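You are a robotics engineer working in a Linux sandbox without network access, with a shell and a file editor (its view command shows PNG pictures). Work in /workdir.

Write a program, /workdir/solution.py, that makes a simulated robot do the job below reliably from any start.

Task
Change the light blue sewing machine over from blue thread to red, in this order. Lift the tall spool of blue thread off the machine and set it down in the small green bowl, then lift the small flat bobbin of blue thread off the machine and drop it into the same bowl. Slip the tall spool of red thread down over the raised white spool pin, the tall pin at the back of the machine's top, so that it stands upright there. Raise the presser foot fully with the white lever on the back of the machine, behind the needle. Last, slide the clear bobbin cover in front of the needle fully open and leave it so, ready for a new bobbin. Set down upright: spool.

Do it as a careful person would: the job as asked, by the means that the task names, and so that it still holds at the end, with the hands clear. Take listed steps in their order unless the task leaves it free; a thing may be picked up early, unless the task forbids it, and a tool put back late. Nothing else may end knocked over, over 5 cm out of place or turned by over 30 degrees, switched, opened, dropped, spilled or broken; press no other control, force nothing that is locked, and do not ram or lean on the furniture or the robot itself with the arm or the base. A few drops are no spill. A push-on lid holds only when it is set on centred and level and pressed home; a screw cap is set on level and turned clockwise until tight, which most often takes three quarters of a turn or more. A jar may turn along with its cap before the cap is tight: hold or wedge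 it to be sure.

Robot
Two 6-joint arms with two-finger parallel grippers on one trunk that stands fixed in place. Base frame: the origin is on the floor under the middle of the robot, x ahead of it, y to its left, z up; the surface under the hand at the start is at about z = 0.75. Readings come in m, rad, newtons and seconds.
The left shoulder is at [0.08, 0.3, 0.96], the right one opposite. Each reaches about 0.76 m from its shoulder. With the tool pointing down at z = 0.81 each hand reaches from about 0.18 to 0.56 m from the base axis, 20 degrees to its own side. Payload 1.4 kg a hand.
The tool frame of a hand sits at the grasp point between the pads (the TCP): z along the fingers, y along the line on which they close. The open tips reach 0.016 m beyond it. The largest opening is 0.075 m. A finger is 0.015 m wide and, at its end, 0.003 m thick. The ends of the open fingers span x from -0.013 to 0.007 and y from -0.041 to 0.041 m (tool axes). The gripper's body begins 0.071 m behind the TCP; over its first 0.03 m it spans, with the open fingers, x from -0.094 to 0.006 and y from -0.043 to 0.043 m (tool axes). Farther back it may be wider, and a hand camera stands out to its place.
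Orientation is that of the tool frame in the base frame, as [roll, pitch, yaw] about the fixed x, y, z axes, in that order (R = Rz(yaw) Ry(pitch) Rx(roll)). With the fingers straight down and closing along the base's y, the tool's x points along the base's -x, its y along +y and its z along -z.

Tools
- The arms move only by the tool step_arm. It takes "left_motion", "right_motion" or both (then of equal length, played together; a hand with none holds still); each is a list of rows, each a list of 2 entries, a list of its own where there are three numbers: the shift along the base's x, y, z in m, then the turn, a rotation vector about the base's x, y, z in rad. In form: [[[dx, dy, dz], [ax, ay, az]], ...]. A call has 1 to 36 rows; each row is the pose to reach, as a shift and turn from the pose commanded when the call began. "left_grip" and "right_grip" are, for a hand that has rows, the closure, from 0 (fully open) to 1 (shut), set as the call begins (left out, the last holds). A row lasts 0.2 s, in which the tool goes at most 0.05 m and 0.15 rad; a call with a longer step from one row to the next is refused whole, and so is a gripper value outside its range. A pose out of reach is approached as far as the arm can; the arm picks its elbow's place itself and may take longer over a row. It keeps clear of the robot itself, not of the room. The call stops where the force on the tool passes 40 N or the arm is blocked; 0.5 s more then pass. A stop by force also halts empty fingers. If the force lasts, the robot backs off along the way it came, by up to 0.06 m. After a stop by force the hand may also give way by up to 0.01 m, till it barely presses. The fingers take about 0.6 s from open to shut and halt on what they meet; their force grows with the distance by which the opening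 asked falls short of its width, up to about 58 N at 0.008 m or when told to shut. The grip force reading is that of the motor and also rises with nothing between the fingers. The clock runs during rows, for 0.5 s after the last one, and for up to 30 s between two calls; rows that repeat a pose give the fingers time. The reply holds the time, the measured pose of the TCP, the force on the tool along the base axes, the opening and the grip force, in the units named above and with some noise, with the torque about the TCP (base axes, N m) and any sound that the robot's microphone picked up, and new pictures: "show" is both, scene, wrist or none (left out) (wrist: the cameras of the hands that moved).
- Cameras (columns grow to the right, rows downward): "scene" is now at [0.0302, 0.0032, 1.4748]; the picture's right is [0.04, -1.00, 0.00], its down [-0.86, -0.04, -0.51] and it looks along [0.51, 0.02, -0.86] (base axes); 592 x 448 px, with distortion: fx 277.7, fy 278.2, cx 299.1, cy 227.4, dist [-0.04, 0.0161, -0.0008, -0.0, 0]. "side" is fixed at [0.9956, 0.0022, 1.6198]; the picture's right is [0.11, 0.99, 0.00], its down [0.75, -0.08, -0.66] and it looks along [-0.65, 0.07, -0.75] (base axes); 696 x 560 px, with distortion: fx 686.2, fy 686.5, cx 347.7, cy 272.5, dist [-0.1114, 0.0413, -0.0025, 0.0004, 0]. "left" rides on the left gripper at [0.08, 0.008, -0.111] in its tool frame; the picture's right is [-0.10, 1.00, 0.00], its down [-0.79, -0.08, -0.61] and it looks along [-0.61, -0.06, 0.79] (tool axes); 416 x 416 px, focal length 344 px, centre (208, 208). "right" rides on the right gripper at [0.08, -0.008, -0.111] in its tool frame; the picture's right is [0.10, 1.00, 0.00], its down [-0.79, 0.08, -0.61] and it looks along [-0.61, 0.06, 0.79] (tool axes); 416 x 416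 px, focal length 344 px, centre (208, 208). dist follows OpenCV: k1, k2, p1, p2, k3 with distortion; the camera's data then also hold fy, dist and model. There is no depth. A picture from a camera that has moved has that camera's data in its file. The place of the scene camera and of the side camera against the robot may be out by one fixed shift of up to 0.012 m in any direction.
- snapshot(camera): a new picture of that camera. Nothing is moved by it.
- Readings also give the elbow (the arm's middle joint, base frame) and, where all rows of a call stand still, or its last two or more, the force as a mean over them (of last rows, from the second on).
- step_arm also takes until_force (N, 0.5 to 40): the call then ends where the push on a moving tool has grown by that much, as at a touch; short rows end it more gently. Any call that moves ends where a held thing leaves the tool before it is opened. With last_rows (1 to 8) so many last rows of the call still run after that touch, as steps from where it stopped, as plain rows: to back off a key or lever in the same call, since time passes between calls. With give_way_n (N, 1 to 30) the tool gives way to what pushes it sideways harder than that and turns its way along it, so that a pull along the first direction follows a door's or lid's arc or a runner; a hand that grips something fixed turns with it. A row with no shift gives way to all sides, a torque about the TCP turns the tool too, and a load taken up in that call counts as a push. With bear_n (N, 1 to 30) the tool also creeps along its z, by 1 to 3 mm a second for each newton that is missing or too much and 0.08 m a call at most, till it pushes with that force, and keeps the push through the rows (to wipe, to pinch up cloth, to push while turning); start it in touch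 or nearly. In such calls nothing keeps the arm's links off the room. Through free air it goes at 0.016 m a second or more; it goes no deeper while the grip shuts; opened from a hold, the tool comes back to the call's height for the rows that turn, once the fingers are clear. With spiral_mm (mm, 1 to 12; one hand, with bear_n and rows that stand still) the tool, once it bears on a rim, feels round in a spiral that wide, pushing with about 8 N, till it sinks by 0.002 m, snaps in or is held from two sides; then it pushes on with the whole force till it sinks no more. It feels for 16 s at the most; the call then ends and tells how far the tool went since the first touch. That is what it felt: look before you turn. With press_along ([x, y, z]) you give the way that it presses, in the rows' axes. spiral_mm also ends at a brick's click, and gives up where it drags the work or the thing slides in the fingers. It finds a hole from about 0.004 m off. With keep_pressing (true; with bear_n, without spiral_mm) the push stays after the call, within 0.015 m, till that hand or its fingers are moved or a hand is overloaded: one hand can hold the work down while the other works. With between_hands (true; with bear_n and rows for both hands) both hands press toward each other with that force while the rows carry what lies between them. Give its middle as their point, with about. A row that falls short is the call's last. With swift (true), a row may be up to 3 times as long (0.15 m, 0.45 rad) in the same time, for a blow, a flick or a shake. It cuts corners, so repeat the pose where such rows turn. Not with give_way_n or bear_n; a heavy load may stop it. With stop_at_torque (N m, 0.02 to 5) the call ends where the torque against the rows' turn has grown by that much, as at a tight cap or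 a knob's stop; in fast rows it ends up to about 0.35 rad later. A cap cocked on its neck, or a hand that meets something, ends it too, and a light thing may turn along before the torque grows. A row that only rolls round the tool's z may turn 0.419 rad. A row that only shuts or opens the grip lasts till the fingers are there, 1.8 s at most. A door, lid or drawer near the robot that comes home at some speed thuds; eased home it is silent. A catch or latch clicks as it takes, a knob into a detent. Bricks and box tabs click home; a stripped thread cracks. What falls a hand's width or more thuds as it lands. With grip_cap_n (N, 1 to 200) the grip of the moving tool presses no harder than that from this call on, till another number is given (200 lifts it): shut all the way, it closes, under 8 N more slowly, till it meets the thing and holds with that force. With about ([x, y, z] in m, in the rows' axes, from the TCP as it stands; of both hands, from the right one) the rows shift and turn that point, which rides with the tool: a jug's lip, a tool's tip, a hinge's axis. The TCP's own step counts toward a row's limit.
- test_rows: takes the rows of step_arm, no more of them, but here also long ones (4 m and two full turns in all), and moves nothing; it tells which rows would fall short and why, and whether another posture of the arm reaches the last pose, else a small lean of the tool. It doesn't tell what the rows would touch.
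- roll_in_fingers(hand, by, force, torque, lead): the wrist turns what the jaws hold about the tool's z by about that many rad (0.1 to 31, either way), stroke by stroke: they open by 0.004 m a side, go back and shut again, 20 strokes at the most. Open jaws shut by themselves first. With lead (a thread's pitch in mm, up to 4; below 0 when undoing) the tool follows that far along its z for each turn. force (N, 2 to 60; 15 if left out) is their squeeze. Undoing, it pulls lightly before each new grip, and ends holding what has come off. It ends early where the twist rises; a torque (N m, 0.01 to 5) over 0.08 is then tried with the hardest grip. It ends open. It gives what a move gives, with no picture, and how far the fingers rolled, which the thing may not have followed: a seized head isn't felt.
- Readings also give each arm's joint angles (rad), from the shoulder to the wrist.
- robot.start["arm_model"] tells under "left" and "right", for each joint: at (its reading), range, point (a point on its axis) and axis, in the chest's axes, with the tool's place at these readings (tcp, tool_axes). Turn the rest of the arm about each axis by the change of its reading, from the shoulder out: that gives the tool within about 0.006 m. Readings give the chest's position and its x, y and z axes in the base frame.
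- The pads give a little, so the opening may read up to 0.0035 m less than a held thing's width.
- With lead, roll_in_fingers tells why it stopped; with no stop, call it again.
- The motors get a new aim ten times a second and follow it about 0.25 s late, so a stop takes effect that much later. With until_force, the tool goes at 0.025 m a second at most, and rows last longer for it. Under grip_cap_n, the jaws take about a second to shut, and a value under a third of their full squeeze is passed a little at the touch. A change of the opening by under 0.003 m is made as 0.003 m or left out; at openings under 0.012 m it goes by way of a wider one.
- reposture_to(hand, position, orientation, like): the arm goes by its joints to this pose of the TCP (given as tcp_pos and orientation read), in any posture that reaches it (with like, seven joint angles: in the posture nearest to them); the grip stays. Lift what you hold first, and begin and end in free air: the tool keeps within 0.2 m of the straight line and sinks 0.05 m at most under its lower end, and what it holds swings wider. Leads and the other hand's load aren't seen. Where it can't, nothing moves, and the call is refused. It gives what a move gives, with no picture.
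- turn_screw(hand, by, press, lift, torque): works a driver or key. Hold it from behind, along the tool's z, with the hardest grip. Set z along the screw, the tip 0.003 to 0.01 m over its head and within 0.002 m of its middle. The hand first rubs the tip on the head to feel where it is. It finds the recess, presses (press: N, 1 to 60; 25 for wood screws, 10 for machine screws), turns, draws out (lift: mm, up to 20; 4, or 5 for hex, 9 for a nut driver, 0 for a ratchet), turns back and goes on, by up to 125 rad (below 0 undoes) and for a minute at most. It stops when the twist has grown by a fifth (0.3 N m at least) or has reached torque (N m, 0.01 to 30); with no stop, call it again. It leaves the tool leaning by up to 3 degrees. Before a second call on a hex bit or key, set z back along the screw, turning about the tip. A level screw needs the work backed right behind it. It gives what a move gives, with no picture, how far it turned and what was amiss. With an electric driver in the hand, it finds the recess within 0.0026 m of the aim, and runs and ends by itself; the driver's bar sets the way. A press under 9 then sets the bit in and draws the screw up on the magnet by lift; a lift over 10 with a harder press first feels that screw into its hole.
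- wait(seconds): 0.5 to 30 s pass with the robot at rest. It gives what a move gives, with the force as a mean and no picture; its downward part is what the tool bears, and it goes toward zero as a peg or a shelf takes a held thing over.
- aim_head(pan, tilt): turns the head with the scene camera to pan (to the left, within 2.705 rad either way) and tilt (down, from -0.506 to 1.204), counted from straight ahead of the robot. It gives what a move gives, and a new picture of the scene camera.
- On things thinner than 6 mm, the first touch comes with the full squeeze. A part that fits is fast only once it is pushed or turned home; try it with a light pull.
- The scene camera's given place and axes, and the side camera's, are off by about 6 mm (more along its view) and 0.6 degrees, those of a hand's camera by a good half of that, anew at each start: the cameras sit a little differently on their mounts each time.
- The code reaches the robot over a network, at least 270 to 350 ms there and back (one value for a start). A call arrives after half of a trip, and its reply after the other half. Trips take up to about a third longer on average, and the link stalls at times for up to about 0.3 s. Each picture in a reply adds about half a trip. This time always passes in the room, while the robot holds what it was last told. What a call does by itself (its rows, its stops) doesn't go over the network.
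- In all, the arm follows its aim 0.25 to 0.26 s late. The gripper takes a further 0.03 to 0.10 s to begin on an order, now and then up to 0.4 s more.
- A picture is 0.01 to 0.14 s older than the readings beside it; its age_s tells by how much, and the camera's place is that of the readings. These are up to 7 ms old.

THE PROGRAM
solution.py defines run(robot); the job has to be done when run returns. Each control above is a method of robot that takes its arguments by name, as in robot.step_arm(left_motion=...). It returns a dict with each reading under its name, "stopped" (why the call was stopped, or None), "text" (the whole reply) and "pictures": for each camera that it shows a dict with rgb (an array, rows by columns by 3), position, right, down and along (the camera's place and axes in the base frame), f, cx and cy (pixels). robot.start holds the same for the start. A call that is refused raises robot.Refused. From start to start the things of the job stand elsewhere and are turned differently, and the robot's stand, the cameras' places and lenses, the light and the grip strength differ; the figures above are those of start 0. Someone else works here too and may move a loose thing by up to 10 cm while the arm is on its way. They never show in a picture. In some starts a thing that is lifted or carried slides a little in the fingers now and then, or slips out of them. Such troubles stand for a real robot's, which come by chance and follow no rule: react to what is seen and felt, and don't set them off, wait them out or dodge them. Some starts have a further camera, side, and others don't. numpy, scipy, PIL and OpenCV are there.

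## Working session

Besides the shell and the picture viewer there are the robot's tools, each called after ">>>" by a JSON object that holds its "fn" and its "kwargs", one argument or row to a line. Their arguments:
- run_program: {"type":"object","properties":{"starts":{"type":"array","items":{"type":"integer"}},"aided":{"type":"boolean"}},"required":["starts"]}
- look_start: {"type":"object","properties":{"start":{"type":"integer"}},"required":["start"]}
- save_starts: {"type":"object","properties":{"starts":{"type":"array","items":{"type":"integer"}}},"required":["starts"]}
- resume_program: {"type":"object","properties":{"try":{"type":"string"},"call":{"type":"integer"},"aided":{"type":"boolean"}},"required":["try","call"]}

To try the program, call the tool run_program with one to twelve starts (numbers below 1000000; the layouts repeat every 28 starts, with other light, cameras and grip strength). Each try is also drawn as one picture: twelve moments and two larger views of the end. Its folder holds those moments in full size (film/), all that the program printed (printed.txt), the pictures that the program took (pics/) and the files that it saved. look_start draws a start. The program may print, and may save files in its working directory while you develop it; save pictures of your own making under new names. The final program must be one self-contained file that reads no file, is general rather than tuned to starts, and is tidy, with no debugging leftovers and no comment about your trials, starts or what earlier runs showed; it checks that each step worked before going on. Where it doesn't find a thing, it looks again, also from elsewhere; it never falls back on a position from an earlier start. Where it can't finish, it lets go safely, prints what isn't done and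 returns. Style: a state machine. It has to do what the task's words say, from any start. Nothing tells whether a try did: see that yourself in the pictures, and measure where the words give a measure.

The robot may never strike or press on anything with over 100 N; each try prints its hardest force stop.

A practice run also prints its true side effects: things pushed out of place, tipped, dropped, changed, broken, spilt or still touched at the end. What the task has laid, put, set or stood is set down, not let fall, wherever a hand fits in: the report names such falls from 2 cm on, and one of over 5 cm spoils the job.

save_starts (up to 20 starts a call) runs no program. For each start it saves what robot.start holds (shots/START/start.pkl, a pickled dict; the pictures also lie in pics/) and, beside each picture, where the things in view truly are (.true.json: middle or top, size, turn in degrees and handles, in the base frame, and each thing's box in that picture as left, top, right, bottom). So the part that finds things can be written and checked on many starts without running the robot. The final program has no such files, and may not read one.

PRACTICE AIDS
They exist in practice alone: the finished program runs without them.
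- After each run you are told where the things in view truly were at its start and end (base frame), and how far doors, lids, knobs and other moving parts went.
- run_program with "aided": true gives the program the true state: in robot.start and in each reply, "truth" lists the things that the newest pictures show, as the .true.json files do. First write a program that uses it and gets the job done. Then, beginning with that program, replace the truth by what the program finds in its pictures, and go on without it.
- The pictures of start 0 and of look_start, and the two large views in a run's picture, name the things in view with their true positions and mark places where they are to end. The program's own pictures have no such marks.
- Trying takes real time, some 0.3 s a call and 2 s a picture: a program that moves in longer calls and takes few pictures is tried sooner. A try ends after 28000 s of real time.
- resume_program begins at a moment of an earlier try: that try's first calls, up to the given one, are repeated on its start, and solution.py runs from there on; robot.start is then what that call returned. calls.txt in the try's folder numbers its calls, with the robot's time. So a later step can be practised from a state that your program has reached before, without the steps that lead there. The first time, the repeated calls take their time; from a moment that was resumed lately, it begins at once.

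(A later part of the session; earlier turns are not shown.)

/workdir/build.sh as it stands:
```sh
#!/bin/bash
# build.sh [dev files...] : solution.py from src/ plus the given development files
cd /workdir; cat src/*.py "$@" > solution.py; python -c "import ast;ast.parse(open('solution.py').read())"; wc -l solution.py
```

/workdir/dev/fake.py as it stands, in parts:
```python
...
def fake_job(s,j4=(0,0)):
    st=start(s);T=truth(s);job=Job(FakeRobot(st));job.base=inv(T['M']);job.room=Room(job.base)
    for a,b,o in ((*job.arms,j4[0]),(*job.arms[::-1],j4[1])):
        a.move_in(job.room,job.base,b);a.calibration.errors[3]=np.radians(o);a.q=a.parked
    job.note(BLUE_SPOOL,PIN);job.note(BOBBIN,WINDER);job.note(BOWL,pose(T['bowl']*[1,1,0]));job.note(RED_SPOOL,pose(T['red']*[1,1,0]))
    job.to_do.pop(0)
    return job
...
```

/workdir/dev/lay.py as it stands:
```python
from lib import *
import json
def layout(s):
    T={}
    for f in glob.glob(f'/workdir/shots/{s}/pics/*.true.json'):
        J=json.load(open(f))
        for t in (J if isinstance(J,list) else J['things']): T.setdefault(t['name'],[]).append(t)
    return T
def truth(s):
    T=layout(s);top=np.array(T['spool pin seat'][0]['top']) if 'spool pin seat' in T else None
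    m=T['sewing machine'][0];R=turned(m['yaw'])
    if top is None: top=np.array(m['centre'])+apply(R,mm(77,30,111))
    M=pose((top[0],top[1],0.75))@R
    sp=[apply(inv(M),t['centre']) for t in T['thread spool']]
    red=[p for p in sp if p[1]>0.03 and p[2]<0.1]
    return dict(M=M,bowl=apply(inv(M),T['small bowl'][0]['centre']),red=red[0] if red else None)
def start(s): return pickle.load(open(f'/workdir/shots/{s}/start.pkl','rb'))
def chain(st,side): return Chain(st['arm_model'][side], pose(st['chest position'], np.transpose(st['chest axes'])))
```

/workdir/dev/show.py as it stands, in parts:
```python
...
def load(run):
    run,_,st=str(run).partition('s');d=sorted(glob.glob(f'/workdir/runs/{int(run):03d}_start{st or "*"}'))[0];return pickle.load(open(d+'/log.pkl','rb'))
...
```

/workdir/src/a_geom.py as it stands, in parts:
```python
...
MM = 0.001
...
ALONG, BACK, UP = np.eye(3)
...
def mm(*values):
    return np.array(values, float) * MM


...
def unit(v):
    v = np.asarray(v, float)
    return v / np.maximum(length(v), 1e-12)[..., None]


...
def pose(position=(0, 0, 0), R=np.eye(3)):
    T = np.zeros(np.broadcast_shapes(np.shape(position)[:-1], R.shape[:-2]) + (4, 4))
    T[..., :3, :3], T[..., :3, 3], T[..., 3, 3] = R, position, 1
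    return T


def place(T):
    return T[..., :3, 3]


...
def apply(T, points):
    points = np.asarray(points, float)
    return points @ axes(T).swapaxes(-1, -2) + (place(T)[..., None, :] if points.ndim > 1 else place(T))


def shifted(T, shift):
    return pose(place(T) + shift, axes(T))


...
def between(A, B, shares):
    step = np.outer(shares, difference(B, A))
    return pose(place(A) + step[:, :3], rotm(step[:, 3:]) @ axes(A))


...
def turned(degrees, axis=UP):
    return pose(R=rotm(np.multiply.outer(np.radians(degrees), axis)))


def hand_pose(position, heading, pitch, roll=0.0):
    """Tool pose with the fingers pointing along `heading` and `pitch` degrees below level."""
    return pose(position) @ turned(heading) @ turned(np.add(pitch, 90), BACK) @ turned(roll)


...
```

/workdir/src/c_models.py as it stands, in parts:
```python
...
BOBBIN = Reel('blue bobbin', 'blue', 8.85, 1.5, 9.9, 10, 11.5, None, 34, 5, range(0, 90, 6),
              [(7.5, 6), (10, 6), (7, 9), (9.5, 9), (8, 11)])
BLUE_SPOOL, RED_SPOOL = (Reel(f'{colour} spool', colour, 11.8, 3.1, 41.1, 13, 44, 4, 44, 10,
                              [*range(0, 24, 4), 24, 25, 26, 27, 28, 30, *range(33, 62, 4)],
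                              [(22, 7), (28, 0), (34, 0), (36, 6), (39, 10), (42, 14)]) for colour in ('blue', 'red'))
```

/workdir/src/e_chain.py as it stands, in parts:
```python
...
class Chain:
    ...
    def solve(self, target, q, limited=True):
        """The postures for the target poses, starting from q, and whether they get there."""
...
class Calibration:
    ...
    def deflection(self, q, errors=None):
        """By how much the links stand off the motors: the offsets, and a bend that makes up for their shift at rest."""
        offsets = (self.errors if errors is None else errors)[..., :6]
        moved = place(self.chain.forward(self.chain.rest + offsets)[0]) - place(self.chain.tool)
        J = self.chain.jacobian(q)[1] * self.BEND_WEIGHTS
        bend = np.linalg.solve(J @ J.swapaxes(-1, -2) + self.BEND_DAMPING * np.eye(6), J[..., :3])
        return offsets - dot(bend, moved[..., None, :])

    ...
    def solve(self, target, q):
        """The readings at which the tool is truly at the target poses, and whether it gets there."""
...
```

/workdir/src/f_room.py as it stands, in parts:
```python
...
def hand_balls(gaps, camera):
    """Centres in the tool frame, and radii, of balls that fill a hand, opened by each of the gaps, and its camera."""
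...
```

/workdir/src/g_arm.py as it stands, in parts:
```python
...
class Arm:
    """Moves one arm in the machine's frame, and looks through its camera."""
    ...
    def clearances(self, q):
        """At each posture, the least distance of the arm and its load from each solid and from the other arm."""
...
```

```bash
tail -n +13 /tmp/bash_jobs.1000/9a8b2a13707f/stdout; echo; cat /tmp/a.txt | tail -3
```

```text
3 -8.0 L via4 4.3(inf) h-30 p-0 g3 23s | R direct 4.9(4.9) h45 p-0 g3 2s | L direct inf(inf) h0 p-0 g0 25s
3 6.0 R direct 3.6(3.6) h20 p30 g3 3s | R direct 4.9(4.9) h40 p18 g1 3s | L via4 4.8(inf) h-50 p30 g3 27s
3 9.0 R direct 3.7(3.7) h20 p30 g3 3s | R direct 4.9(4.9) h40 p18 g1 4s | L via4 4.8(inf) h-50 p30 g3 21s
20 0.0 L via4 3.6(inf) h-30 p-0 g2 19s | R direct 5.0(5.0) h45 p-0 g3 2s | L via4 8.3(inf) h-20 p28 g4 15s
20 -2.0 L via4 3.7(inf) h-30 p-0 g2 20s | R direct 5.0(5.0) h45 p-0 g3 2s | L via4 12.7(inf) h-20 p26 g5 17s
20 -4.0 L via4 4.2(inf) h-30 p-0 g3 19s | R direct 5.1(5.1) h45 p-0 g3 1s | L direct inf(inf) h0 p-0 g0 17s
20 -6.0 L via4 5.6(inf) h-30 p-0 g0 21s | R direct 5.2(5.2) h45 p-0 g3 1s | L direct inf(inf) h0 p-0 g0 18s
20 -8.0 L direct inf(inf) h0 p-0 g0 20s | L direct inf(inf) h0 p-0 g0 19s | L direct inf(inf) h0 p-0 g0 15s
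27 0.0 L via4 3.4(inf) h-20 p4 g2 24s | R direct 4.9(4.9) h45 p-0 g3 1s | L via2 6.1(inf) h-20 p27 g4 18s
27 -2.0 L via4 3.4(inf) h-30 p-0 g2 20s | R direct 5.0(5.0) h45 p-0 g3 3s | L via2 10.7(inf) h-20 p25 g5 20s
27 -4.0 L via4 3.5(inf) h-30 p-0 g2 20s | R direct 5.2(5.2) h45 p-0 g3 1s | L direct inf(inf) h0 p-0 g0 15s
27 -6.0 L via4 3.6(inf) h-30 p-0 g2 22s | L direct inf(inf) h0 p-0 g0 18s | L direct inf(inf) h0 p-0 g0 18s
27 -8.0 L via4 4.6(inf) h-30 p-0 g0 18s | L direct inf(inf) h0 p-0 g0 16s | L direct inf(inf) h0 p-0 g0 18s
19 0.0 L via4 3.4(inf) h-20 p4 g2 26s | R direct 4.9(4.9) h45 p-0 g3 2s | L via2 6.5(inf) h-10 p28 g4 16s
19 -2.0 L via4 3.4(inf) h-30 p-0 g2 20s | R direct 5.0(5.0) h45 p-0 g3 1s | L via4 10.9(inf) h-10 p27 g5 15s
19 -4.0 L via4 3.5(inf) h-30 p-0 g2 24s | R direct 5.2(5.2) h45 p-0 g3 3s | L direct inf(inf) h0 p-0 g0 19s
19 -6.0 L via4 3.7(inf) h-30 p-0 g2 19s | R direct 7.9(7.9) h40 p-0 g4 22s | L direct inf(inf) h0 p-0 g0 18s
19 -8.0 L via4 4.6(inf) h-30 p-0 g0 19s | L direct inf(inf) h0 p-0 g0 13s | L direct inf(inf) h0 p-0 g0 15s
-7. -3.7 -2.6 -2.1 -2.1 -1.4 -1.4 -0.9 -0.9 -0.9 -0.8 -0.8 -0.8 -0.7 -0.7 -0.5 -0.4 0. 0.1 0.2 0.3 0.3 0.6 0.9 1.1 1.7 1.9 2.5 2.6 2.6 3. 3.2 3.7 4.1 4.1 8.1 
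19 -4.0 L via4 3.5(inf) h-30 p-0 g2 24s | R direct 5.2(5.2) h45 p-0 g3 3s | L direct inf(inf) h0 p-0 g0 19s
19 -6.0 L via4 3.7(inf) h-30 p-0 g2 19s | R direct 7.9(7.9) h40 p-0 g4 22s | L direct inf(inf) h0 p-0 g0 18s
19 -8.0 L via4 4.6(inf) h-30 p-0 g0 19s | L direct inf(inf) h0 p-0 g0 13s | L direct inf(inf) h0 p-0 g0 15s
```

```bash
cd /workdir/dev && cat > /tmp/t.py <<'EOF'
from fake import *
def short(arm,tool):
    "how far the pose has to be drawn toward the shoulder to be reachable"
    d=np.arange(-30,40,1.)*MM
    way=unit((arm.shoulder-place(tool))*[1,1,0])
    q,ok=arm.calibration.solve(shifted(tool,np.outer(d,way)),arm.chain.rest)
    return d[ok][0]*1e3 if ok.any() else 99, q[ok][0] if ok.any() else None
for s in (20,27):
  for j4 in (0,-2,-4,-6):
    job=fake_job(s,(j4,j4));arm=job.arms[0];foot=job.places[RED_SPOOL]
    txt=''
    for pitch in (20,22,24,26,28):
        best=(99,)
        for h in range(-40,1,5):
            tool=foot@turned(h)@hand_pose(42*MM*UP,0,pitch)@pose(mm(-1,0,-14))
            d,q=short(arm,tool)
            if d<best[0]:
                c=job.room.clearances(*hand_balls([.044],arm.camera)[:1].__class__([apply(tool,hand_balls([.044],arm.camera)[0]),hand_balls([.044],arm.camera)[1]]),('red spool','clutter')).min()
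                best=(d,h,c*1e3,q)
        txt+=' p%d: %+.0f h%d c%.0f'%(pitch,*best[:3])
    q=best[3]
    print(s,j4,txt,'elbow',np.round([q[2]-arm.chain.straight_elbow,q[2]+arm.calibration.deflection(q)[2]-arm.chain.straight_elbow],2).tolist(),flush=True)
EOF
python < /tmp/t.py
```

```text
20 0  p20: -25 h-25 c-12 p22: -21 h-25 c-6 p24: -17 h-20 c-1 p26: -12 h-20 c5 p28: -7 h-20 c11 elbow [0.3, 0.3]
20 -2  p20: -16 h-25 c-12 p22: -12 h-25 c-6 p24: -8 h-20 c-1 p26: -3 h-20 c5 p28: +2 h-20 c11 elbow [0.31, 0.48]
20 -4  p20: -3 h-25 c-12 p22: +1 h-25 c-6 p24: +5 h-20 c-1 p26: +10 h-20 c5 p28: +15 h-20 c11 elbow [0.34, 0.66]
20 -6  p20: +13 h-20 c-12 p22: +17 h-20 c-6 p24: +21 h-20 c-1 p26: +26 h-20 c5 p28: +31 h-20 c11 elbow [0.43, 0.83]
27 0  p20: -27 h-20 c-7 p22: -23 h-20 c-1 p24: -19 h-15 c4 p26: -14 h-20 c10 p28: -8 h-20 c16 elbow [0.32, 0.32]
27 -2  p20: -18 h-20 c-7 p22: -14 h-20 c-1 p24: -10 h-15 c4 p26: -5 h-15 c10 p28: +1 h-20 c16 elbow [0.32, 0.49]
27 -4  p20: -5 h-15 c-7 p22: -1 h-15 c-1 p24: +4 h-20 c4 p26: +8 h-15 c10 p28: +14 h-20 c16 elbow [0.34, 0.67]
27 -6  p20: +12 h-20 c-7 p22: +16 h-20 c-1 p24: +20 h-15 c4 p26: +25 h-20 c10 p28: +30 h-15 c16 elbow [0.43, 0.84]
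```

```bash
cd /workdir && cat > dev/slip.py <<'EOF'

# ================= development only: drop a load once =================
import os
_SLIP = {}
_glide = Arm.glide
def _slipping(s, target, *a, **k):
    if not _SLIP:
        seed = int(abs(s.robot.start['left_tcp_pos'][0] * 1e4) + abs(s.robot.start['right_tcp_pos'][1] * 1e4) * 7 + abs(s.robot.start['left_tcp_pos'][2] * 1e4) * 13)
        _SLIP.update(reel=[RED_SPOOL, BLUE_SPOOL, RED_SPOOL, BOBBIN][seed % 4], share=[0.6, 1.0, 0.35][seed // 4 % 3], done=False)
    if s.load is _SLIP['reel'] and not _SLIP['done']:
        _SLIP['done'] = True
        print('SLIP', s.load.name, _SLIP['share'])
        _glide(s, between(s.tool, target, [_SLIP['share']])[0], *a, **k)
        still = {f'{s.side}_motion': [[[0, 0, 0], [0, 0, 0]]]}
        s.robot.step_arm(**still, **{f'{s.side}_grip': 0.5})
        s.robot.step_arm(**still, **{f'{s.side}_grip': 1.0})
    return _glide(s, target, *a, **k)
Arm.glide = _slipping
EOF
./build.sh dev/hook.py dev/slip.py
```

```text
2042 solution.py
```

>>> {"fn": "run_program", "kwargs": {
  "starts": [107,108,109,110,112,113,114,115],
  "aided": true
}}

```text
start 107: the program ran to its end; ended at 638 s after 225 calls; force stops 0; side effects: none; picture: runs/035_start107/film.png
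truly, at the start (base frame, m): thread spool middle [0.7, -0.033, 1.008], turned 0.0 degrees; small bowl middle [0.377, -0.071, 0.773], turned 99.0 degrees; wound bobbin middle [0.72, -0.056, 0.996], turned 0.0 degrees; thread spool middle [0.735, 0.084, 0.772], turned 97.0 degrees; spool pin seat top [0.7, -0.033, 0.986], turned 0.0 degrees; presser foot lever middle [0.551, 0.009, 0.885], turned to -0.0 degrees (shut 0.0, open 55.0); wound bobbin middle [0.585, -0.23, 0.756], turned 0.0 degrees; empty bobbin middle [0.595, -0.35, 0.756], turned 0.0 degrees; stitch dial middle [0.624, -0.12, 0.947], turned to 40.0 degrees (shut 0.0, open 280.0); presser foot middle [0.55, -0.038, 0.843], slid to -0.0 (shut 0.0, open 0.008); sewing machine middle [0.623, -0.063, 0.875], turned 0.0 degrees; dotted cotton patch middle [0.652, -0.486, 0.751], its own corners [[0.589, -0.574, 0.751], [0.717, -0.568, 0.751], [0.712, -0.401, 0.751], [0.585, -0.408, 0.752]], 100% lying open; thread spool middle [0.775, -0.34, 0.772], turned 0.0 degrees; handwheel middle [0.77, -0.063, 0.94], turned to -0.0 degrees (shut 0.0, open 360.0)
truly, at the end (base frame, m): thread spool middle [0.38, -0.073, 0.779], turned -33.0 degrees; small bowl middle [0.377, -0.071, 0.773], turned 99.0 degrees; wound bobbin middle [0.357, -0.071, 0.763], turned -30.0 degrees; thread spool middle [0.699, -0.032, 1.008], turned 54.0 degrees; spool pin seat top [0.7, -0.033, 0.986], turned 0.0 degrees; presser foot lever middle [0.551, 0.01, 0.913], turned to 54.9 degrees (shut 0.0, open 55.0); bobbin cover middle [0.553, -0.125, 0.816], slid to 0.034 (shut 0.0, open 0.034); tension dial middle [0.567, -0.105, 0.954], turned to 80.0 degrees (shut 0.0, open 160.0); stitch dial middle [0.624, -0.12, 0.947], turned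 to 40.0 degrees (shut 0.0, open 280.0); needle bar middle [0.552, -0.051, 0.873], slid to 0.0002 (shut 0.0, open 0.022); presser foot middle [0.55, -0.038, 0.851], slid to 0.0078 (shut 0.0, open 0.008); wound bobbin middle [0.585, -0.23, 0.756], turned 0.0 degrees; empty bobbin middle [0.595, -0.35, 0.756], turned 0.0 degrees
truly, parts that move: presser foot lever turns from 0 (shut) to 55 (open) degrees: -0 at the start, -0 to 55 on the way, 54.9 at the end; stitch dial turns from 0 (shut) to 280 (open) degrees: 40 at the start, 40 to 40 on the way, 40 at the end; presser foot slides from 0 (shut) to 8 (open) mm: -0 at the start, -0 to 7.8 on the way, 7.8 at the end; handwheel turns from 0 (shut) to 360 (open) degrees: -0 at the start, -0 to -0 on the way, 0 at the end; bobbin cover slides from 0 (shut) to 34 (open) mm: 0 at the start, 0 to 34 on the way, 34 at the end; tension dial turns from 0 (shut) to 160 (open) degrees: 80 at the start, 80 to 80 on the way, 80 at the end; reverse lever slides from 0 (shut) to 12 (open) mm: -0 at the start, -0 to -0 on the way, -0 at the end; accessory drawer slides from 0 (shut) to 60 (open) mm: 0 at the start, 0 to 0 on the way, 0 at the end
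SLIP blue spool 1.0
GRASP: the blue spool slipped out of the fingers

start 108: the program ran to its end; ended at 247 s after 101 calls; force stops 0; side effects: spool blue is still touched; picture: runs/035_start108/film.png
truly, at the start (base frame, m): thread spool middle [0.65, 0.017, 1.008], turned 0.0 degrees; small bowl middle [0.341, 0.034, 0.773], turned 130.0 degrees; wound bobbin middle [0.67, -0.006, 0.996], turned 0.0 degrees; thread spool middle [0.665, 0.105, 0.772], turned -6.0 degrees; spool pin seat top [0.65, 0.017, 0.986], turned 0.0 degrees; presser foot lever middle [0.501, 0.059, 0.885], turned to -0.0 degrees (shut 0.0, open 55.0); bobbin cover middle [0.503, -0.041, 0.816], slid to 0.0 (shut 0.0, open 0.034); empty bobbin middle [0.545, -0.3, 0.756], turned 0.0 degrees; wound bobbin middle [0.535, -0.18, 0.756], turned 0.0 degrees; dotted cotton patch middle [0.602, -0.436, 0.751], its own corners [[0.539, -0.524, 0.751], [0.667, -0.518, 0.751], [0.662, -0.351, 0.751], [0.535, -0.358, 0.752]], 100% lying open; stitch dial middle [0.574, -0.07, 0.947], turned to 40.0 degrees (shut 0.0, open 280.0); presser foot middle [0.5, 0.012, 0.843], slid to -0.0 (shut 0.0, open 0.008); thread spool middle [0.725, -0.29, 0.772], turned 0.0 degrees; sewing machine middle [0.573, -0.013, 0.875], turned 0.0 degrees; button middle [0.6, -0.61, 0.752], turned 160.0 degrees; spool pin middle [0.65, 0.017, 1.01], slid to 0.032 (shut 0.0, open 0.032)
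truly, at the end (base frame, m): thread spool middle [0.339, 0.031, 0.84], turned -64.0 degrees; small bowl middle [0.341, 0.034, 0.773], turned 130.0 degrees; wound bobbin middle [0.67, -0.006, 0.996], turned 0.0 degrees; thread spool middle [0.665, 0.105, 0.772], turned -6.0 degrees; spool pin seat top [0.65, 0.017, 0.986], turned 0.0 degrees; presser foot lever middle [0.501, 0.059, 0.885], turned to -0.0 degrees (shut 0.0, open 55.0); bobbin cover middle [0.503, -0.041, 0.816], slid to 0.0 (shut 0.0, open 0.034); presser foot middle [0.5, 0.012, 0.843], slid to -0.0 (shut 0.0, open 0.008); tension dial middle [0.517, -0.054, 0.954], turned to 80.0 degrees (shut 0.0, open 160.0); sewing machine middle [0.573, -0.013, 0.875], turned 0.0 degrees; stitch dial middle [0.574, -0.07, 0.947], turned to 40.0 degrees (shut 0.0, open 280.0); accessory drawer middle [0.615, -0.035, 0.767], slid to 0.0 (shut 0.0, open 0.06); wound bobbin middle [0.535, -0.18, 0.756], turned 0.0 degrees; reverse lever middle [0.655, -0.063, 0.851], slid to -0.0 (shut 0.0, open 0.012); spool pin middle [0.65, 0.017, 1.01], slid to 0.032 (shut 0.0, open 0.032); winder spindle middle [0.67, -0.006, 0.995], turned to 0.0 degrees (shut 0.0, open 360.0)
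truly, parts that move: presser foot lever turns from 0 (shut) to 55 (open) degrees: -0 at the start, -0 to -0 on the way, -0 at the end; bobbin cover slides from 0 (shut) to 34 (open) mm: 0 at the start, 0 to 0 on the way, 0 at the end; stitch dial turns from 0 (shut) to 280 (open) degrees: 40 at the start, 40 to 40 on the way, 40 at the end; presser foot slides from 0 (shut) to 8 (open) mm: -0 at the start, -0 to -0 on the way, -0 at the end; spool pin slides from 0 (shut) to 32 (open) mm: 32 at the start, 32 to 32 on the way, 32 at the end; winder spindle turns from 0 (shut) to 360 (open) degrees: -0 at the start, -0 to -0 on the way, 0 at the end; handwheel turns from 0 (shut) to 360 (open) degrees: -0 at the start, -0 to -0 on the way, 0 at the end; tension dial turns from 0 (shut) to 160 (open) degrees: 80 at the start, 80 to 80 on the way, 80 at the end
STAND_IN_BOWL: the hand does not fit into the bowl
STAND_IN_BOWL: the hand does not fit into the bowl
STAND_IN_BOWL: the hand does not fit into the bowl
STAND_IN_BOWL: the hand does not fit into the bowl
STAND_IN_BOWL: the hand does not fit into the bowl
STAND_IN_BOWL: the hand does not fit into the bowl
STAND_IN_BOWL: the hand does not fit into the bowl
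STAND_IN_BOWL: the hand does not fit into the bowl
DEV STOP

start 109: the program ran to its end; ended at 620 s after 241 calls; force stops 0; side effects: spool pin was changed; picture: runs/035_start109/film.png
truly, at the start (base frame, m): thread spool middle [0.65, -0.083, 1.008], turned 0.0 degrees; small bowl middle [0.362, -0.246, 0.773], turned 85.0 degrees; wound bobbin middle [0.67, -0.106, 0.996], turned 0.0 degrees; thread spool middle [0.679, 0.021, 0.772], turned -10.0 degrees; spool pin seat top [0.65, -0.083, 0.986], turned 0.0 degrees; presser foot lever middle [0.501, -0.041, 0.885], turned to -0.0 degrees (shut 0.0, open 55.0); bobbin cover middle [0.503, -0.141, 0.816], slid to 0.0 (shut 0.0, open 0.034); wound bobbin middle [0.535, -0.28, 0.756], turned 0.0 degrees; empty bobbin middle [0.545, -0.4, 0.756], turned 0.0 degrees; stitch dial middle [0.574, -0.17, 0.947], turned to 40.0 degrees (shut 0.0, open 280.0); presser foot middle [0.5, -0.088, 0.843], slid to -0.0 (shut 0.0, open 0.008); sewing machine middle [0.573, -0.113, 0.875], turned 0.0 degrees; dotted cotton patch middle [0.602, -0.536, 0.751], its own corners [[0.539, -0.624, 0.751], [0.667, -0.618, 0.751], [0.662, -0.451, 0.751], [0.535, -0.458, 0.752]], 100% lying open; winder spindle middle [0.67, -0.106, 0.995], turned to -0.0 degrees (shut 0.0, open 360.0); power switch middle [0.713, -0.141, 0.853], slid to -0.0 (shut 0.0, open 0.01); thread spool middle [0.725, -0.39, 0.772], turned 0.0 degrees
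truly, at the end (base frame, m): thread spool middle [0.366, -0.248, 0.779], turned -73.0 degrees; small bowl middle [0.362, -0.246, 0.773], turned 85.0 degrees; wound bobbin middle [0.348, -0.263, 0.765], turned 18.0 degrees; thread spool middle [0.649, -0.084, 1.008], turned -29.0 degrees; spool pin seat top [0.65, -0.083, 0.986], turned 0.0 degrees; presser foot lever middle [0.501, -0.04, 0.913], turned to 54.9 degrees (shut 0.0, open 55.0); bobbin cover middle [0.503, -0.173, 0.816], slid to 0.0322 (shut 0.0, open 0.034); tension dial middle [0.517, -0.155, 0.954], turned to 80.0 degrees (shut 0.0, open 160.0); stitch dial middle [0.574, -0.17, 0.947], turned to 40.0 degrees (shut 0.0, open 280.0); needle bar middle [0.502, -0.101, 0.873], slid to 0.0003 (shut 0.0, open 0.022); presser foot middle [0.5, -0.088, 0.851], slid to 0.0078 (shut 0.0, open 0.008); wound bobbin middle [0.535, -0.28, 0.756], turned 0.0 degrees; sewing machine middle [0.573, -0.114, 0.875], turned 0.0 degrees; empty bobbin middle [0.545, -0.4, 0.756], turned 0.0 degrees; winder spindle middle [0.67, -0.106, 0.995], turned to -1.3 degrees (shut 0.0, open 360.0); reverse lever middle [0.655, -0.163, 0.851], slid to -0.0 (shut 0.0, open 0.012)
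truly, parts that move: presser foot lever turns from 0 (shut) to 55 (open) degrees: -0 at the start, -0 to 55 on the way, 54.9 at the end; bobbin cover slides from 0 (shut) to 34 (open) mm: 0 at the start, 0 to 34 on the way, 32.2 at the end; stitch dial turns from 0 (shut) to 280 (open) degrees: 40 at the start, 40 to 40 on the way, 40 at the end; presser foot slides from 0 (shut) to 8 (open) mm: -0 at the start, -0 to 7.8 on the way, 7.8 at the end; winder spindle turns from 0 (shut) to 360 (open) degrees: -0 at the start, -1.3 to -0 on the way, -1.3 at the end; power switch slides from 0 (shut) to 10 (open) mm: -0 at the start, -0 to -0 on the way, -0 at the end; handwheel turns from 0 (shut) to 360 (open) degrees: -0 at the start, -0 to -0 on the way, -0 at the end; tension dial turns from 0 (shut) to 160 (open) degrees: 80 at the start, 80 to 80 on the way, 80 at the end
SLIP blue spool 0.6
GRASP: the blue spool slipped out of the fingers
OPEN_COVER: the cover is not fully open
OPEN_COVER: the cover is not fully open

start 110: the program ran to its end; ended at 578 s after 210 calls; force stops 0; side effects: none; picture: runs/035_start110/film.png
truly, at the start (base frame, m): thread spool middle [0.65, -0.083, 1.008], turned 0.0 degrees; small bowl middle [0.316, -0.128, 0.773], turned -114.0 degrees; wound bobbin middle [0.67, -0.106, 0.996], turned 0.0 degrees; thread spool middle [0.673, 0.024, 0.772], turned 31.0 degrees; spool pin seat top [0.65, -0.083, 0.986], turned 0.0 degrees; presser foot lever middle [0.501, -0.041, 0.885], turned to -0.0 degrees (shut 0.0, open 55.0); bobbin cover middle [0.503, -0.141, 0.816], slid to 0.0 (shut 0.0, open 0.034); wound bobbin middle [0.535, -0.28, 0.756], turned 0.0 degrees; tension dial middle [0.517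, -0.154, 0.954], turned to 80.0 degrees (shut 0.0, open 160.0); empty bobbin middle [0.545, -0.4, 0.756], turned 0.0 degrees; stitch dial middle [0.574, -0.17, 0.947], turned to 40.0 degrees (shut 0.0, open 280.0); presser foot middle [0.5, -0.088, 0.843], slid to -0.0 (shut 0.0, open 0.008); sewing machine middle [0.573, -0.113, 0.875], turned 0.0 degrees; reverse lever middle [0.655, -0.163, 0.851], slid to -0.0 (shut 0.0, open 0.012); accessory drawer middle [0.615, -0.135, 0.767], slid to 0.0 (shut 0.0, open 0.06); dotted cotton patch middle [0.602, -0.536, 0.751], its own corners [[0.539, -0.624, 0.751], [0.667, -0.618, 0.751], [0.662, -0.451, 0.751], [0.535, -0.458, 0.752]], 100% lying open
truly, at the end (base frame, m): thread spool middle [0.313, -0.128, 0.779], turned 68.0 degrees; small bowl middle [0.316, -0.128, 0.773], turned -114.0 degrees; wound bobbin middle [0.316, -0.151, 0.765], turned 33.0 degrees; thread spool middle [0.649, -0.083, 1.008], turned 12.0 degrees; spool pin seat top [0.65, -0.083, 0.986], turned 0.0 degrees; presser foot lever middle [0.501, -0.04, 0.913], turned to 54.9 degrees (shut 0.0, open 55.0); bobbin cover middle [0.503, -0.175, 0.816], slid to 0.034 (shut 0.0, open 0.034); tension dial middle [0.517, -0.155, 0.954], turned to 80.0 degrees (shut 0.0, open 160.0); stitch dial middle [0.574, -0.17, 0.947], turned to 40.0 degrees (shut 0.0, open 280.0); needle bar middle [0.502, -0.101, 0.873], slid to 0.0002 (shut 0.0, open 0.022); presser foot middle [0.5, -0.088, 0.851], slid to 0.0078 (shut 0.0, open 0.008); wound bobbin middle [0.535, -0.28, 0.756], turned 0.0 degrees; sewing machine middle [0.573, -0.114, 0.875], turned 0.0 degrees; empty bobbin middle [0.545, -0.4, 0.756], turned 0.0 degrees
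truly, parts that move: presser foot lever turns from 0 (shut) to 55 (open) degrees: -0 at the start, -0 to 55 on the way, 54.9 at the end; bobbin cover slides from 0 (shut) to 34 (open) mm: 0 at the start, 0 to 34 on the way, 34 at the end; tension dial turns from 0 (shut) to 160 (open) degrees: 80 at the start, 80 to 80 on the way, 80 at the end; stitch dial turns from 0 (shut) to 280 (open) degrees: 40 at the start, 40 to 40 on the way, 40 at the end; presser foot slides from 0 (shut) to 8 (open) mm: -0 at the start, -0 to 7.8 on the way, 7.8 at the end; reverse lever slides from 0 (shut) to 12 (open) mm: -0 at the start, -0 to -0 on the way, -0 at the end; accessory drawer slides from 0 (shut) to 60 (open) mm: 0 at the start, 0 to 0 on the way, 0 at the end; handwheel turns from 0 (shut) to 360 (open) degrees: -0 at the start, -0 to -0 on the way, -0 at the end
SLIP red spool 0.6
GRASP: the red spool slipped out of the fingers

start 112: the program ran to its end; ended at 462 s after 123 calls; force stops 0; side effects: spool red tipped; spool red was dropped, not set down; picture: runs/035_start112/film.png
truly, at the start (base frame, m): thread spool middle [0.6, 0.117, 1.008], turned 0.0 degrees; small bowl middle [0.316, -0.1, 0.773], turned 160.0 degrees; wound bobbin middle [0.62, 0.094, 0.996], turned 0.0 degrees; thread spool middle [0.625, 0.23, 0.772], turned -126.0 degrees; spool pin seat top [0.6, 0.117, 0.986], turned 0.0 degrees; presser foot lever middle [0.451, 0.159, 0.885], turned to -0.0 degrees (shut 0.0, open 55.0); bobbin cover middle [0.453, 0.059, 0.816], slid to 0.0 (shut 0.0, open 0.034); empty bobbin middle [0.495, -0.2, 0.756], turned 0.0 degrees; presser foot middle [0.45, 0.112, 0.843], slid to -0.0 (shut 0.0, open 0.008); dotted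 cotton patch middle [0.552, -0.336, 0.751], its own corners [[0.489, -0.424, 0.751], [0.617, -0.418, 0.751], [0.612, -0.251, 0.751], [0.485, -0.258, 0.752]], 100% lying open; sewing machine middle [0.523, 0.087, 0.875], turned 0.0 degrees; tension dial middle [0.467, 0.046, 0.954], turned to 80.0 degrees (shut 0.0, open 160.0); wound bobbin middle [0.485, -0.08, 0.756], turned 0.0 degrees; stitch dial middle [0.524, 0.03, 0.947], turned to 40.0 degrees (shut 0.0, open 280.0); accessory drawer middle [0.565, 0.065, 0.767], slid to 0.0 (shut 0.0, open 0.06); thread spool middle [0.675, -0.19, 0.772], turned 0.0 degrees
truly, at the end (base frame, m): thread spool middle [0.314, -0.103, 0.779], turned -68.0 degrees; small bowl middle [0.316, -0.1, 0.773], turned 160.0 degrees; wound bobbin middle [0.314, -0.127, 0.766], turned 51.0 degrees; thread spool middle [0.612, 0.237, 0.762], turned -135.0 degrees; spool pin seat top [0.6, 0.117, 0.986], turned 0.0 degrees; presser foot lever middle [0.451, 0.159, 0.885], turned to -0.0 degrees (shut 0.0, open 55.0); bobbin cover middle [0.453, 0.059, 0.816], slid to 0.0 (shut 0.0, open 0.034); sewing machine middle [0.523, 0.087, 0.875], turned 0.0 degrees; power plug middle [0.67, 0.107, 0.802], turned 90.0 degrees; presser foot middle [0.45, 0.112, 0.843], slid to -0.0 (shut 0.0, open 0.008); accessory drawer middle [0.565, 0.065, 0.767], slid to 0.0 (shut 0.0, open 0.06); pedal plug middle [0.668, 0.065, 0.809], turned 90.0 degrees; power switch middle [0.663, 0.059, 0.853], slid to -0.0 (shut 0.0, open 0.01); reverse lever middle [0.605, 0.037, 0.851], slid to -0.0 (shut 0.0, open 0.012); handwheel middle [0.67, 0.087, 0.94], turned to 0.0 degrees (shut 0.0, open 360.0); spool pin middle [0.6, 0.117, 1.009], slid to 0.0312 (shut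 0.0, open 0.032)
truly, parts that move: presser foot lever turns from 0 (shut) to 55 (open) degrees: -0 at the start, -0 to -0 on the way, -0 at the end; bobbin cover slides from 0 (shut) to 34 (open) mm: 0 at the start, 0 to 0 on the way, 0 at the end; presser foot slides from 0 (shut) to 8 (open) mm: -0 at the start, -0 to -0 on the way, -0 at the end; tension dial turns from 0 (shut) to 160 (open) degrees: 80 at the start, 80 to 80 on the way, 80 at the end; stitch dial turns from 0 (shut) to 280 (open) degrees: 40 at the start, 40 to 40 on the way, 40 at the end; accessory drawer slides from 0 (shut) to 60 (open) mm: 0 at the start, 0 to 0 on the way, 0 at the end; winder spindle turns from 0 (shut) to 360 (open) degrees: -0 at the start, -0.4 to -0 on the way, -0.4 at the end; reverse lever slides from 0 (shut) to 12 (open) mm: -0 at the start, -0 to -0 on the way, -0 at the end
SLIP red spool 0.35
AIM_AT_PIN: the red spool slipped out of the fingers
GRASP: no hand can take the red spool where it is
GRASP: no hand can take the red spool where it is
GRASP: no hand can take the red spool where it is
GRASP: no hand can take the red spool where it is
GRASP: no hand can take the red spool where it is
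GRASP: no hand can take the red spool where it is
GRASP: no hand can take the red spool where it is
DEV STOP

start 113: the program ran to its end; ended at 591 s after 225 calls; force stops 0; side effects: none; picture: runs/035_start113/film.png
truly, at the start (base frame, m): thread spool middle [0.65, -0.033, 1.008], turned 0.0 degrees; small bowl middle [0.299, -0.136, 0.773], turned -130.0 degrees; wound bobbin middle [0.67, -0.056, 0.996], turned 0.0 degrees; thread spool middle [0.673, 0.086, 0.772], turned -74.0 degrees; spool pin seat top [0.65, -0.033, 0.986], turned 0.0 degrees; presser foot lever middle [0.501, 0.009, 0.885], turned to -0.0 degrees (shut 0.0, open 55.0); empty bobbin middle [0.545, -0.35, 0.756], turned 0.0 degrees; wound bobbin middle [0.535, -0.23, 0.756], turned 0.0 degrees; stitch dial middle [0.574, -0.12, 0.947], turned to 40.0 degrees (shut 0.0, open 280.0); presser foot middle [0.5, -0.038, 0.843], slid to -0.0 (shut 0.0, open 0.008); dotted cotton patch middle [0.602, -0.486, 0.751], its own corners [[0.539, -0.574, 0.751], [0.667, -0.568, 0.751], [0.662, -0.401, 0.751], [0.535, -0.408, 0.752]], 100% lying open; sewing machine middle [0.573, -0.063, 0.875], turned 0.0 degrees; thread spool middle [0.725, -0.34, 0.772], turned 0.0 degrees; winder spindle middle [0.67, -0.056, 0.995], turned to -0.0 degrees (shut 0.0, open 360.0); pedal plug middle [0.718, -0.085, 0.809], turned 90.0 degrees; handwheel middle [0.72, -0.063, 0.94], turned to -0.0 degrees (shut 0.0, open 360.0)
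truly, at the end (base frame, m): thread spool middle [0.297, -0.131, 0.779], turned 67.0 degrees; small bowl middle [0.299, -0.136, 0.773], turned -130.0 degrees; wound bobbin middle [0.299, -0.162, 0.766], turned 44.0 degrees; thread spool middle [0.649, -0.032, 1.008], turned -74.0 degrees; spool pin seat top [0.65, -0.033, 0.986], turned 0.0 degrees; presser foot lever middle [0.501, 0.01, 0.913], turned to 54.9 degrees (shut 0.0, open 55.0); bobbin cover middle [0.503, -0.125, 0.816], slid to 0.034 (shut 0.0, open 0.034); tension dial middle [0.517, -0.105, 0.954], turned to 80.0 degrees (shut 0.0, open 160.0); stitch dial middle [0.574, -0.12, 0.947], turned to 40.0 degrees (shut 0.0, open 280.0); needle bar middle [0.502, -0.051, 0.873], slid to 0.0002 (shut 0.0, open 0.022); presser foot middle [0.5, -0.038, 0.851], slid to 0.0078 (shut 0.0, open 0.008); wound bobbin middle [0.535, -0.23, 0.756], turned 0.0 degrees; empty bobbin middle [0.545, -0.35, 0.756], turned 0.0 degrees; sewing machine middle [0.573, -0.064, 0.875], turned 0.0 degrees
truly, parts that move: presser foot lever turns from 0 (shut) to 55 (open) degrees: -0 at the start, -0 to 55 on the way, 54.9 at the end; stitch dial turns from 0 (shut) to 280 (open) degrees: 40 at the start, 40 to 40 on the way, 40 at the end; presser foot slides from 0 (shut) to 8 (open) mm: -0 at the start, -0 to 7.8 on the way, 7.8 at the end; winder spindle turns from 0 (shut) to 360 (open) degrees: -0 at the start, -0.1 to 0.1 on the way, -0.1 at the end; handwheel turns from 0 (shut) to 360 (open) degrees: -0 at the start, -0 to -0 on the way, -0 at the end; bobbin cover slides from 0 (shut) to 34 (open) mm: 0 at the start, 0 to 34 on the way, 34 at the end; tension dial turns from 0 (shut) to 160 (open) degrees: 80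 at the start, 80 to 80 on the way, 80 at the end; reverse lever slides from 0 (shut) to 12 (open) mm: -0 at the start, -0 to -0 on the way, -0 at the end
SURVEY: the right camera does not make out the machine
SLIP red spool 0.35

start 114: the program ran to its end; ended at 717 s after 245 calls; force stops 0; side effects: none; picture: runs/035_start114/film.png
truly, at the start (base frame, m): thread spool middle [0.65, -0.033, 1.008], turned 0.0 degrees; small bowl middle [0.287, -0.056, 0.773], turned 80.0 degrees; wound bobbin middle [0.67, -0.056, 0.996], turned 0.0 degrees; thread spool middle [0.713, 0.112, 0.772], turned 7.0 degrees; spool pin seat top [0.65, -0.033, 0.986], turned 0.0 degrees; presser foot lever middle [0.501, 0.009, 0.885], turned to -0.0 degrees (shut 0.0, open 55.0); bobbin cover middle [0.503, -0.091, 0.816], slid to 0.0 (shut 0.0, open 0.034); empty bobbin middle [0.545, -0.35, 0.756], turned 0.0 degrees; wound bobbin middle [0.535, -0.23, 0.756], turned 0.0 degrees; stitch dial middle [0.574, -0.12, 0.947], turned to 40.0 degrees (shut 0.0, open 280.0); presser foot middle [0.5, -0.038, 0.843], slid to -0.0 (shut 0.0, open 0.008); dotted cotton patch middle [0.602, -0.486, 0.751], its own corners [[0.539, -0.574, 0.751], [0.667, -0.568, 0.751], [0.662, -0.401, 0.751], [0.535, -0.408, 0.752]], 100% lying open; sewing machine middle [0.573, -0.063, 0.875], turned 0.0 degrees; thread spool middle [0.725, -0.34, 0.772], turned 0.0 degrees; power switch middle [0.713, -0.091, 0.853], slid to -0.0 (shut 0.0, open 0.01); winder spindle middle [0.67, -0.056, 0.995], turned to -0.0 degrees (shut 0.0, open 360.0)
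truly, at the end (base frame, m): thread spool middle [0.284, -0.056, 0.779], turned 80.0 degrees; small bowl middle [0.287, -0.056, 0.773], turned 80.0 degrees; wound bobbin middle [0.289, -0.074, 0.767], turned 13.0 degrees; thread spool middle [0.649, -0.034, 1.008], turned -39.0 degrees; spool pin seat top [0.65, -0.033, 0.986], turned 0.0 degrees; presser foot lever middle [0.501, 0.01, 0.913], turned to 54.9 degrees (shut 0.0, open 55.0); bobbin cover middle [0.503, -0.125, 0.816], slid to 0.034 (shut 0.0, open 0.034); tension dial middle [0.517, -0.105, 0.954], turned to 80.0 degrees (shut 0.0, open 160.0); stitch dial middle [0.574, -0.12, 0.947], turned to 40.0 degrees (shut 0.0, open 280.0); needle bar middle [0.502, -0.051, 0.873], slid to 0.0002 (shut 0.0, open 0.022); wound bobbin middle [0.535, -0.23, 0.756], turned 0.0 degrees; presser foot middle [0.5, -0.038, 0.851], slid to 0.0078 (shut 0.0, open 0.008); empty bobbin middle [0.545, -0.35, 0.756], turned 0.0 degrees; sewing machine middle [0.573, -0.064, 0.875], turned 0.0 degrees
truly, parts that move: presser foot lever turns from 0 (shut) to 55 (open) degrees: -0 at the start, -0 to 55 on the way, 54.9 at the end; bobbin cover slides from 0 (shut) to 34 (open) mm: 0 at the start, 0 to 34 on the way, 34 at the end; stitch dial turns from 0 (shut) to 280 (open) degrees: 40 at the start, 40 to 40 on the way, 40 at the end; presser foot slides from 0 (shut) to 8 (open) mm: -0 at the start, -0 to 7.8 on the way, 7.8 at the end; power switch slides from 0 (shut) to 10 (open) mm: -0 at the start, -0 to -0 on the way, -0 at the end; winder spindle turns from 0 (shut) to 360 (open) degrees: -0 at the start, -0.7 to -0 on the way, -0.7 at the end; handwheel turns from 0 (shut) to 360 (open) degrees: -0 at the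 start, -0 to -0 on the way, 0 at the end; tension dial turns from 0 (shut) to 160 (open) degrees: 80 at the start, 80 to 80 on the way, 80 at the end
SLIP red spool 0.6
GRASP: the red spool slipped out of the fingers

start 115: the program ran to its end; ended at 637 s after 232 calls; force stops 0; side effects: none; picture: runs/035_start115/film.png
truly, at the start (base frame, m): thread spool middle [0.65, -0.083, 1.008], turned 0.0 degrees; small bowl middle [0.29, -0.19, 0.773], turned 158.0 degrees; wound bobbin middle [0.67, -0.106, 0.996], turned 0.0 degrees; thread spool middle [0.674, -0.029, 0.772], turned 148.0 degrees; spool pin seat top [0.65, -0.083, 0.986], turned 0.0 degrees; presser foot lever middle [0.501, -0.041, 0.885], turned to -0.0 degrees (shut 0.0, open 55.0); bobbin cover middle [0.503, -0.141, 0.816], slid to 0.0 (shut 0.0, open 0.034); wound bobbin middle [0.535, -0.28, 0.756], turned 0.0 degrees; tension dial middle [0.517, -0.154, 0.954], turned to 80.0 degrees (shut 0.0, open 160.0); empty bobbin middle [0.545, -0.4, 0.756], turned 0.0 degrees; stitch dial middle [0.574, -0.17, 0.947], turned to 40.0 degrees (shut 0.0, open 280.0); presser foot middle [0.5, -0.088, 0.843], slid to -0.0 (shut 0.0, open 0.008); sewing machine middle [0.573, -0.113, 0.875], turned 0.0 degrees; reverse lever middle [0.655, -0.163, 0.851], slid to -0.0 (shut 0.0, open 0.012); accessory drawer middle [0.615, -0.135, 0.767], slid to 0.0 (shut 0.0, open 0.06); dotted cotton patch middle [0.602, -0.536, 0.751], its own corners [[0.539, -0.624, 0.751], [0.667, -0.618, 0.751], [0.662, -0.451, 0.751], [0.535, -0.458, 0.752]], 100% lying open
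truly, at the end (base frame, m): thread spool middle [0.289, -0.184, 0.779], turned 58.0 degrees; small bowl middle [0.29, -0.19, 0.773], turned 158.0 degrees; wound bobbin middle [0.289, -0.208, 0.763], turned 49.0 degrees; thread spool middle [0.649, -0.083, 1.008], turned 153.0 degrees; spool pin seat top [0.65, -0.083, 0.986], turned 0.0 degrees; presser foot lever middle [0.501, -0.04, 0.913], turned to 54.9 degrees (shut 0.0, open 55.0); bobbin cover middle [0.503, -0.175, 0.816], slid to 0.034 (shut 0.0, open 0.034); tension dial middle [0.517, -0.155, 0.954], turned to 80.0 degrees (shut 0.0, open 160.0); stitch dial middle [0.574, -0.17, 0.947], turned to 40.0 degrees (shut 0.0, open 280.0); needle bar middle [0.502, -0.101, 0.873], slid to 0.0003 (shut 0.0, open 0.022); presser foot middle [0.5, -0.088, 0.851], slid to 0.0078 (shut 0.0, open 0.008); wound bobbin middle [0.535, -0.28, 0.756], turned 0.0 degrees; sewing machine middle [0.573, -0.114, 0.875], turned 0.0 degrees; empty bobbin middle [0.545, -0.4, 0.756], turned 0.0 degrees; spool pin middle [0.65, -0.083, 1.01], slid to 0.032 (shut 0.0, open 0.032); winder spindle middle [0.67, -0.106, 0.995], turned to 0.1 degrees (shut 0.0, open 360.0)
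truly, parts that move: presser foot lever turns from 0 (shut) to 55 (open) degrees: -0 at the start, -0 to 55 on the way, 54.9 at the end; bobbin cover slides from 0 (shut) to 34 (open) mm: 0 at the start, 0 to 34 on the way, 34 at the end; tension dial turns from 0 (shut) to 160 (open) degrees: 80 at the start, 80 to 80 on the way, 80 at the end; stitch dial turns from 0 (shut) to 280 (open) degrees: 40 at the start, 40 to 40 on the way, 40 at the end; presser foot slides from 0 (shut) to 8 (open) mm: -0 at the start, -0 to 7.8 on the way, 7.8 at the end; reverse lever slides from 0 (shut) to 12 (open) mm: -0 at the start, -0 to -0 on the way, -0 at the end; accessory drawer slides from 0 (shut) to 60 (open) mm: 0 at the start, 0 to 0 on the way, 0 at the end; spool pin slides from 0 (shut) to 32 (open) mm: 32 at the start, 32 to 32 on the way, 32 at the end
SLIP red spool 0.6
GRASP: the red spool slipped out of the fingers
```

```bash
cd /workdir && grep -v "look .* ok" runs/035_start108/out.txt | cut -c1-150 | sed -n 1,52p; echo; grep -A75 "== OPEN_COVER" runs/035_start109/out.txt | cut -c1-170 | head -60
```

```text
== SURVEY #0 t=2
  offsets right [ 0.1  0.4 -0.   0.2  0.5 -0.4]
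  offsets left [-0.   0.1  0.3  1.   0.1  2.2]
Done: find the sewing machine.
== FIND #28 t=72
    recognise bowl 98 0.88 [-311.5   18.2    1.2] guess [-309.1   19.     0. ] 
    recognise blue spool 38 0.66 [ -0.2  -0.  235.6] guess [ -0.7   0.1 236. ] 
== GRASP #36 t=88
  #39 gap 44.0
    recognise blue spool 70 0.81 [  4.4  -2.2 235.8] guess [ -0.7   0.1 236. ] 
  #41 glide miss [ 0.6  0.8  3.  -0.1 -0.5 -0.1] q3 1.00
    recognise blue spool 90 0.78 [  0.9  -1.1 235.8] guess [  4.4  -2.2 235.8] 
  #43 glide miss [-0.6 -0.2 -3.4 -0.1  0.4  0.2] q3 1.04
    recognise blue spool 94 0.85 [ -0.2  -0.2 236.2] guess [  0.9  -1.1 235.8] 
  #45 glide miss [ 0.2 -1.7 -0.2 -0.   0.  -0.2] q3 1.04
    recognise blue spool 91 0.85 [ -0.7   0.1 235.9] guess [ -0.2  -0.2 236.2] 
  #47 gap 23.8
  #48 glide miss [-0.2  0.1  3.2 -0.1 -0.5 -0. ] q3 0.68
== CARRY #48 t=121
  #49 l look 0 0.00 BAD moved [0. 0. 0. 0. 0. 0.] at [ -8.3   2.6 343.5] h-30 p24
    hold 74 0.83 [-1.  -1.9  0.1  0.  -0.1 -0.4]
== STAND_IN_BOWL #49 t=123
    hold 53 0.61 [-0.9 -1.4  0.  -0.1 -0.1 -0.4]
    recognise bowl 66 0.92 [-310.3   20.    -0.5] guess [-311.5   18.2    1.2] 
STAND_IN_BOWL: the hand does not fit into the bowl
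== RECOVER #52 t=137
    recognise bowl 92 0.81 [-311.    17.7    0.8] guess [-310.3   20.    -0.5] 
== CARRY #55 t=147
    hold 61 0.71 [-1.1 -1.5  0.  -0.2 -0.1 -0.4]
== STAND_IN_BOWL #56 t=149
    hold 47 0.54 [-1.  -1.4 -0.  -0.  -0.1 -0.4]
    recognise bowl 61 0.86 [-310.    17.7   -0.7] guess [-311.    17.7    0.8] 
STAND_IN_BOWL: the hand does not fit into the bowl
== RECOVER #59 t=160
    recognise bowl 98 0.83 [-311.4   17.     0.6] guess [-310.    17.7   -0.7] 
== CARRY #62 t=171
    hold 67 0.77 [-1.  -1.5  0.  -0.2 -0.1 -0.4]
== STAND_IN_BOWL #63 t=173
    hold 54 0.64 [-0.9 -1.4 -0.  -0.1 -0.1 -0.4]
    recognise bowl 64 0.89 [-310.1   17.6   -0.8] guess [-311.4   17.     0.6] 
STAND_IN_BOWL: the hand does not fit into the bowl
== RECOVER #66 t=182
    recognise bowl 99 0.85 [-311.5   17.3    1.2] guess [-310.1   17.6   -0.8] 
== CARRY #69 t=192
    hold 61 0.73 [-1.1 -1.5 -0.  -0.1 -0.1 -0.4]
== STAND_IN_BOWL #70 t=195
    hold 51 0.61 [-0.9 -1.4 -0.1 -0.  -0.1 -0.4]
    recognise bowl 72 1.00 [-310.    20.4   -0.7] guess [-311.5   17.3    1.2] 
STAND_IN_BOWL: the hand does not fit into the bowl
== RECOVER #73 t=205
    recognise bowl 93 0.80 [-311.9   17.5    1.2] guess [-310.    20.4   -0.7] 
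== CARRY #76 t=216

== OPEN_COVER #194 t=637
  #196 gap 0.0
  #199 r look 223 0.62 ok moved [ 0.7  0.3  0.4  0.  -0.2  0.1] at [-149.2 -106.1   99.6] h80 p24
  #200 glide miss [-1.1 -0.4  0.9  0.3  0.2 -0.1] q3 1.78
  #201 glide miss [ 0.5 -0.2  4.5  0.1 -0.4 -0.1] q3 1.78
  #206 glide miss [ 0.9 -0.5  0.9  0.  -0.1  0.2] q3 1.53
  #209 gap 75.0
  #210 r look 208 0.86 ok moved [ 0.1 -0.   0.3 -0.  -0.1  0. ] at [-208.6 -170.9  127.8] h41 p51
    opening 0.9333333333333335 [('presser foot lever', 54.9), ('bobbin cover', 0.0315)]
OPEN_COVER: the cover is not fully open
== RECOVER #210 t=673
== OPEN_COVER #210 t=673
  #211 gap 0.0
  #214 r look 265 0.71 ok moved [ 0.2  0.5 -0.2 -0.2 -0.1  0.3] at [-151.7 -135.9   98.1] h70 p28
  #215 glide miss [-0.4 -0.8  0.1  0.  -0.1  0.2] q3 1.93
  #216 glide miss [ 1.1  1.2  4.1  0.3 -0.8 -0.1] q3 1.95
  #221 glide miss [ 0.8 -0.4  0.5 -0.3 -0.5 -0.1] q3 1.86
  #224 gap 74.7
  #225 r look 211 0.86 ok moved [-0.  -0.4 -0.  -0.   0.  -0. ] at [-208.7 -172.   127.4] h41 p51
    opening 0.8833333333333333 [('presser foot lever', 54.9), ('bobbin cover', 0.0298)]
OPEN_COVER: the cover is not fully open
== RECOVER #225 t=705
== OPEN_COVER #225 t=705
  #226 gap 0.0
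  #229 r look 268 0.72 ok moved [ 0.3 -0.3  0.1 -0.1 -0.   0. ] at [-151.1 -135.6   98.3] h70 p28
  #230 glide miss [-0.9 -0.4 -0.2  0.1 -0.  -0.1] q3 1.95
  #231 glide miss [ 0.9  0.7  4.1  0.4 -0.9  0.5] q3 1.95
  #236 glide miss [ 0.7 -0.4  1.1 -0.  -0.3 -0.1] q3 1.84
  #239 gap 75.0
  #240 r look 211 0.86 ok moved [-0.  0.  0. -0. -0.  0.] at [-208.5 -171.6  126.8] h41 p51
    opening 0.9666666666666667 [('presser foot lever', 54.9), ('bobbin cover', 0.0322)]
Done: slide the bobbin cover open.
== CLEAR_HANDS #240 t=735
```

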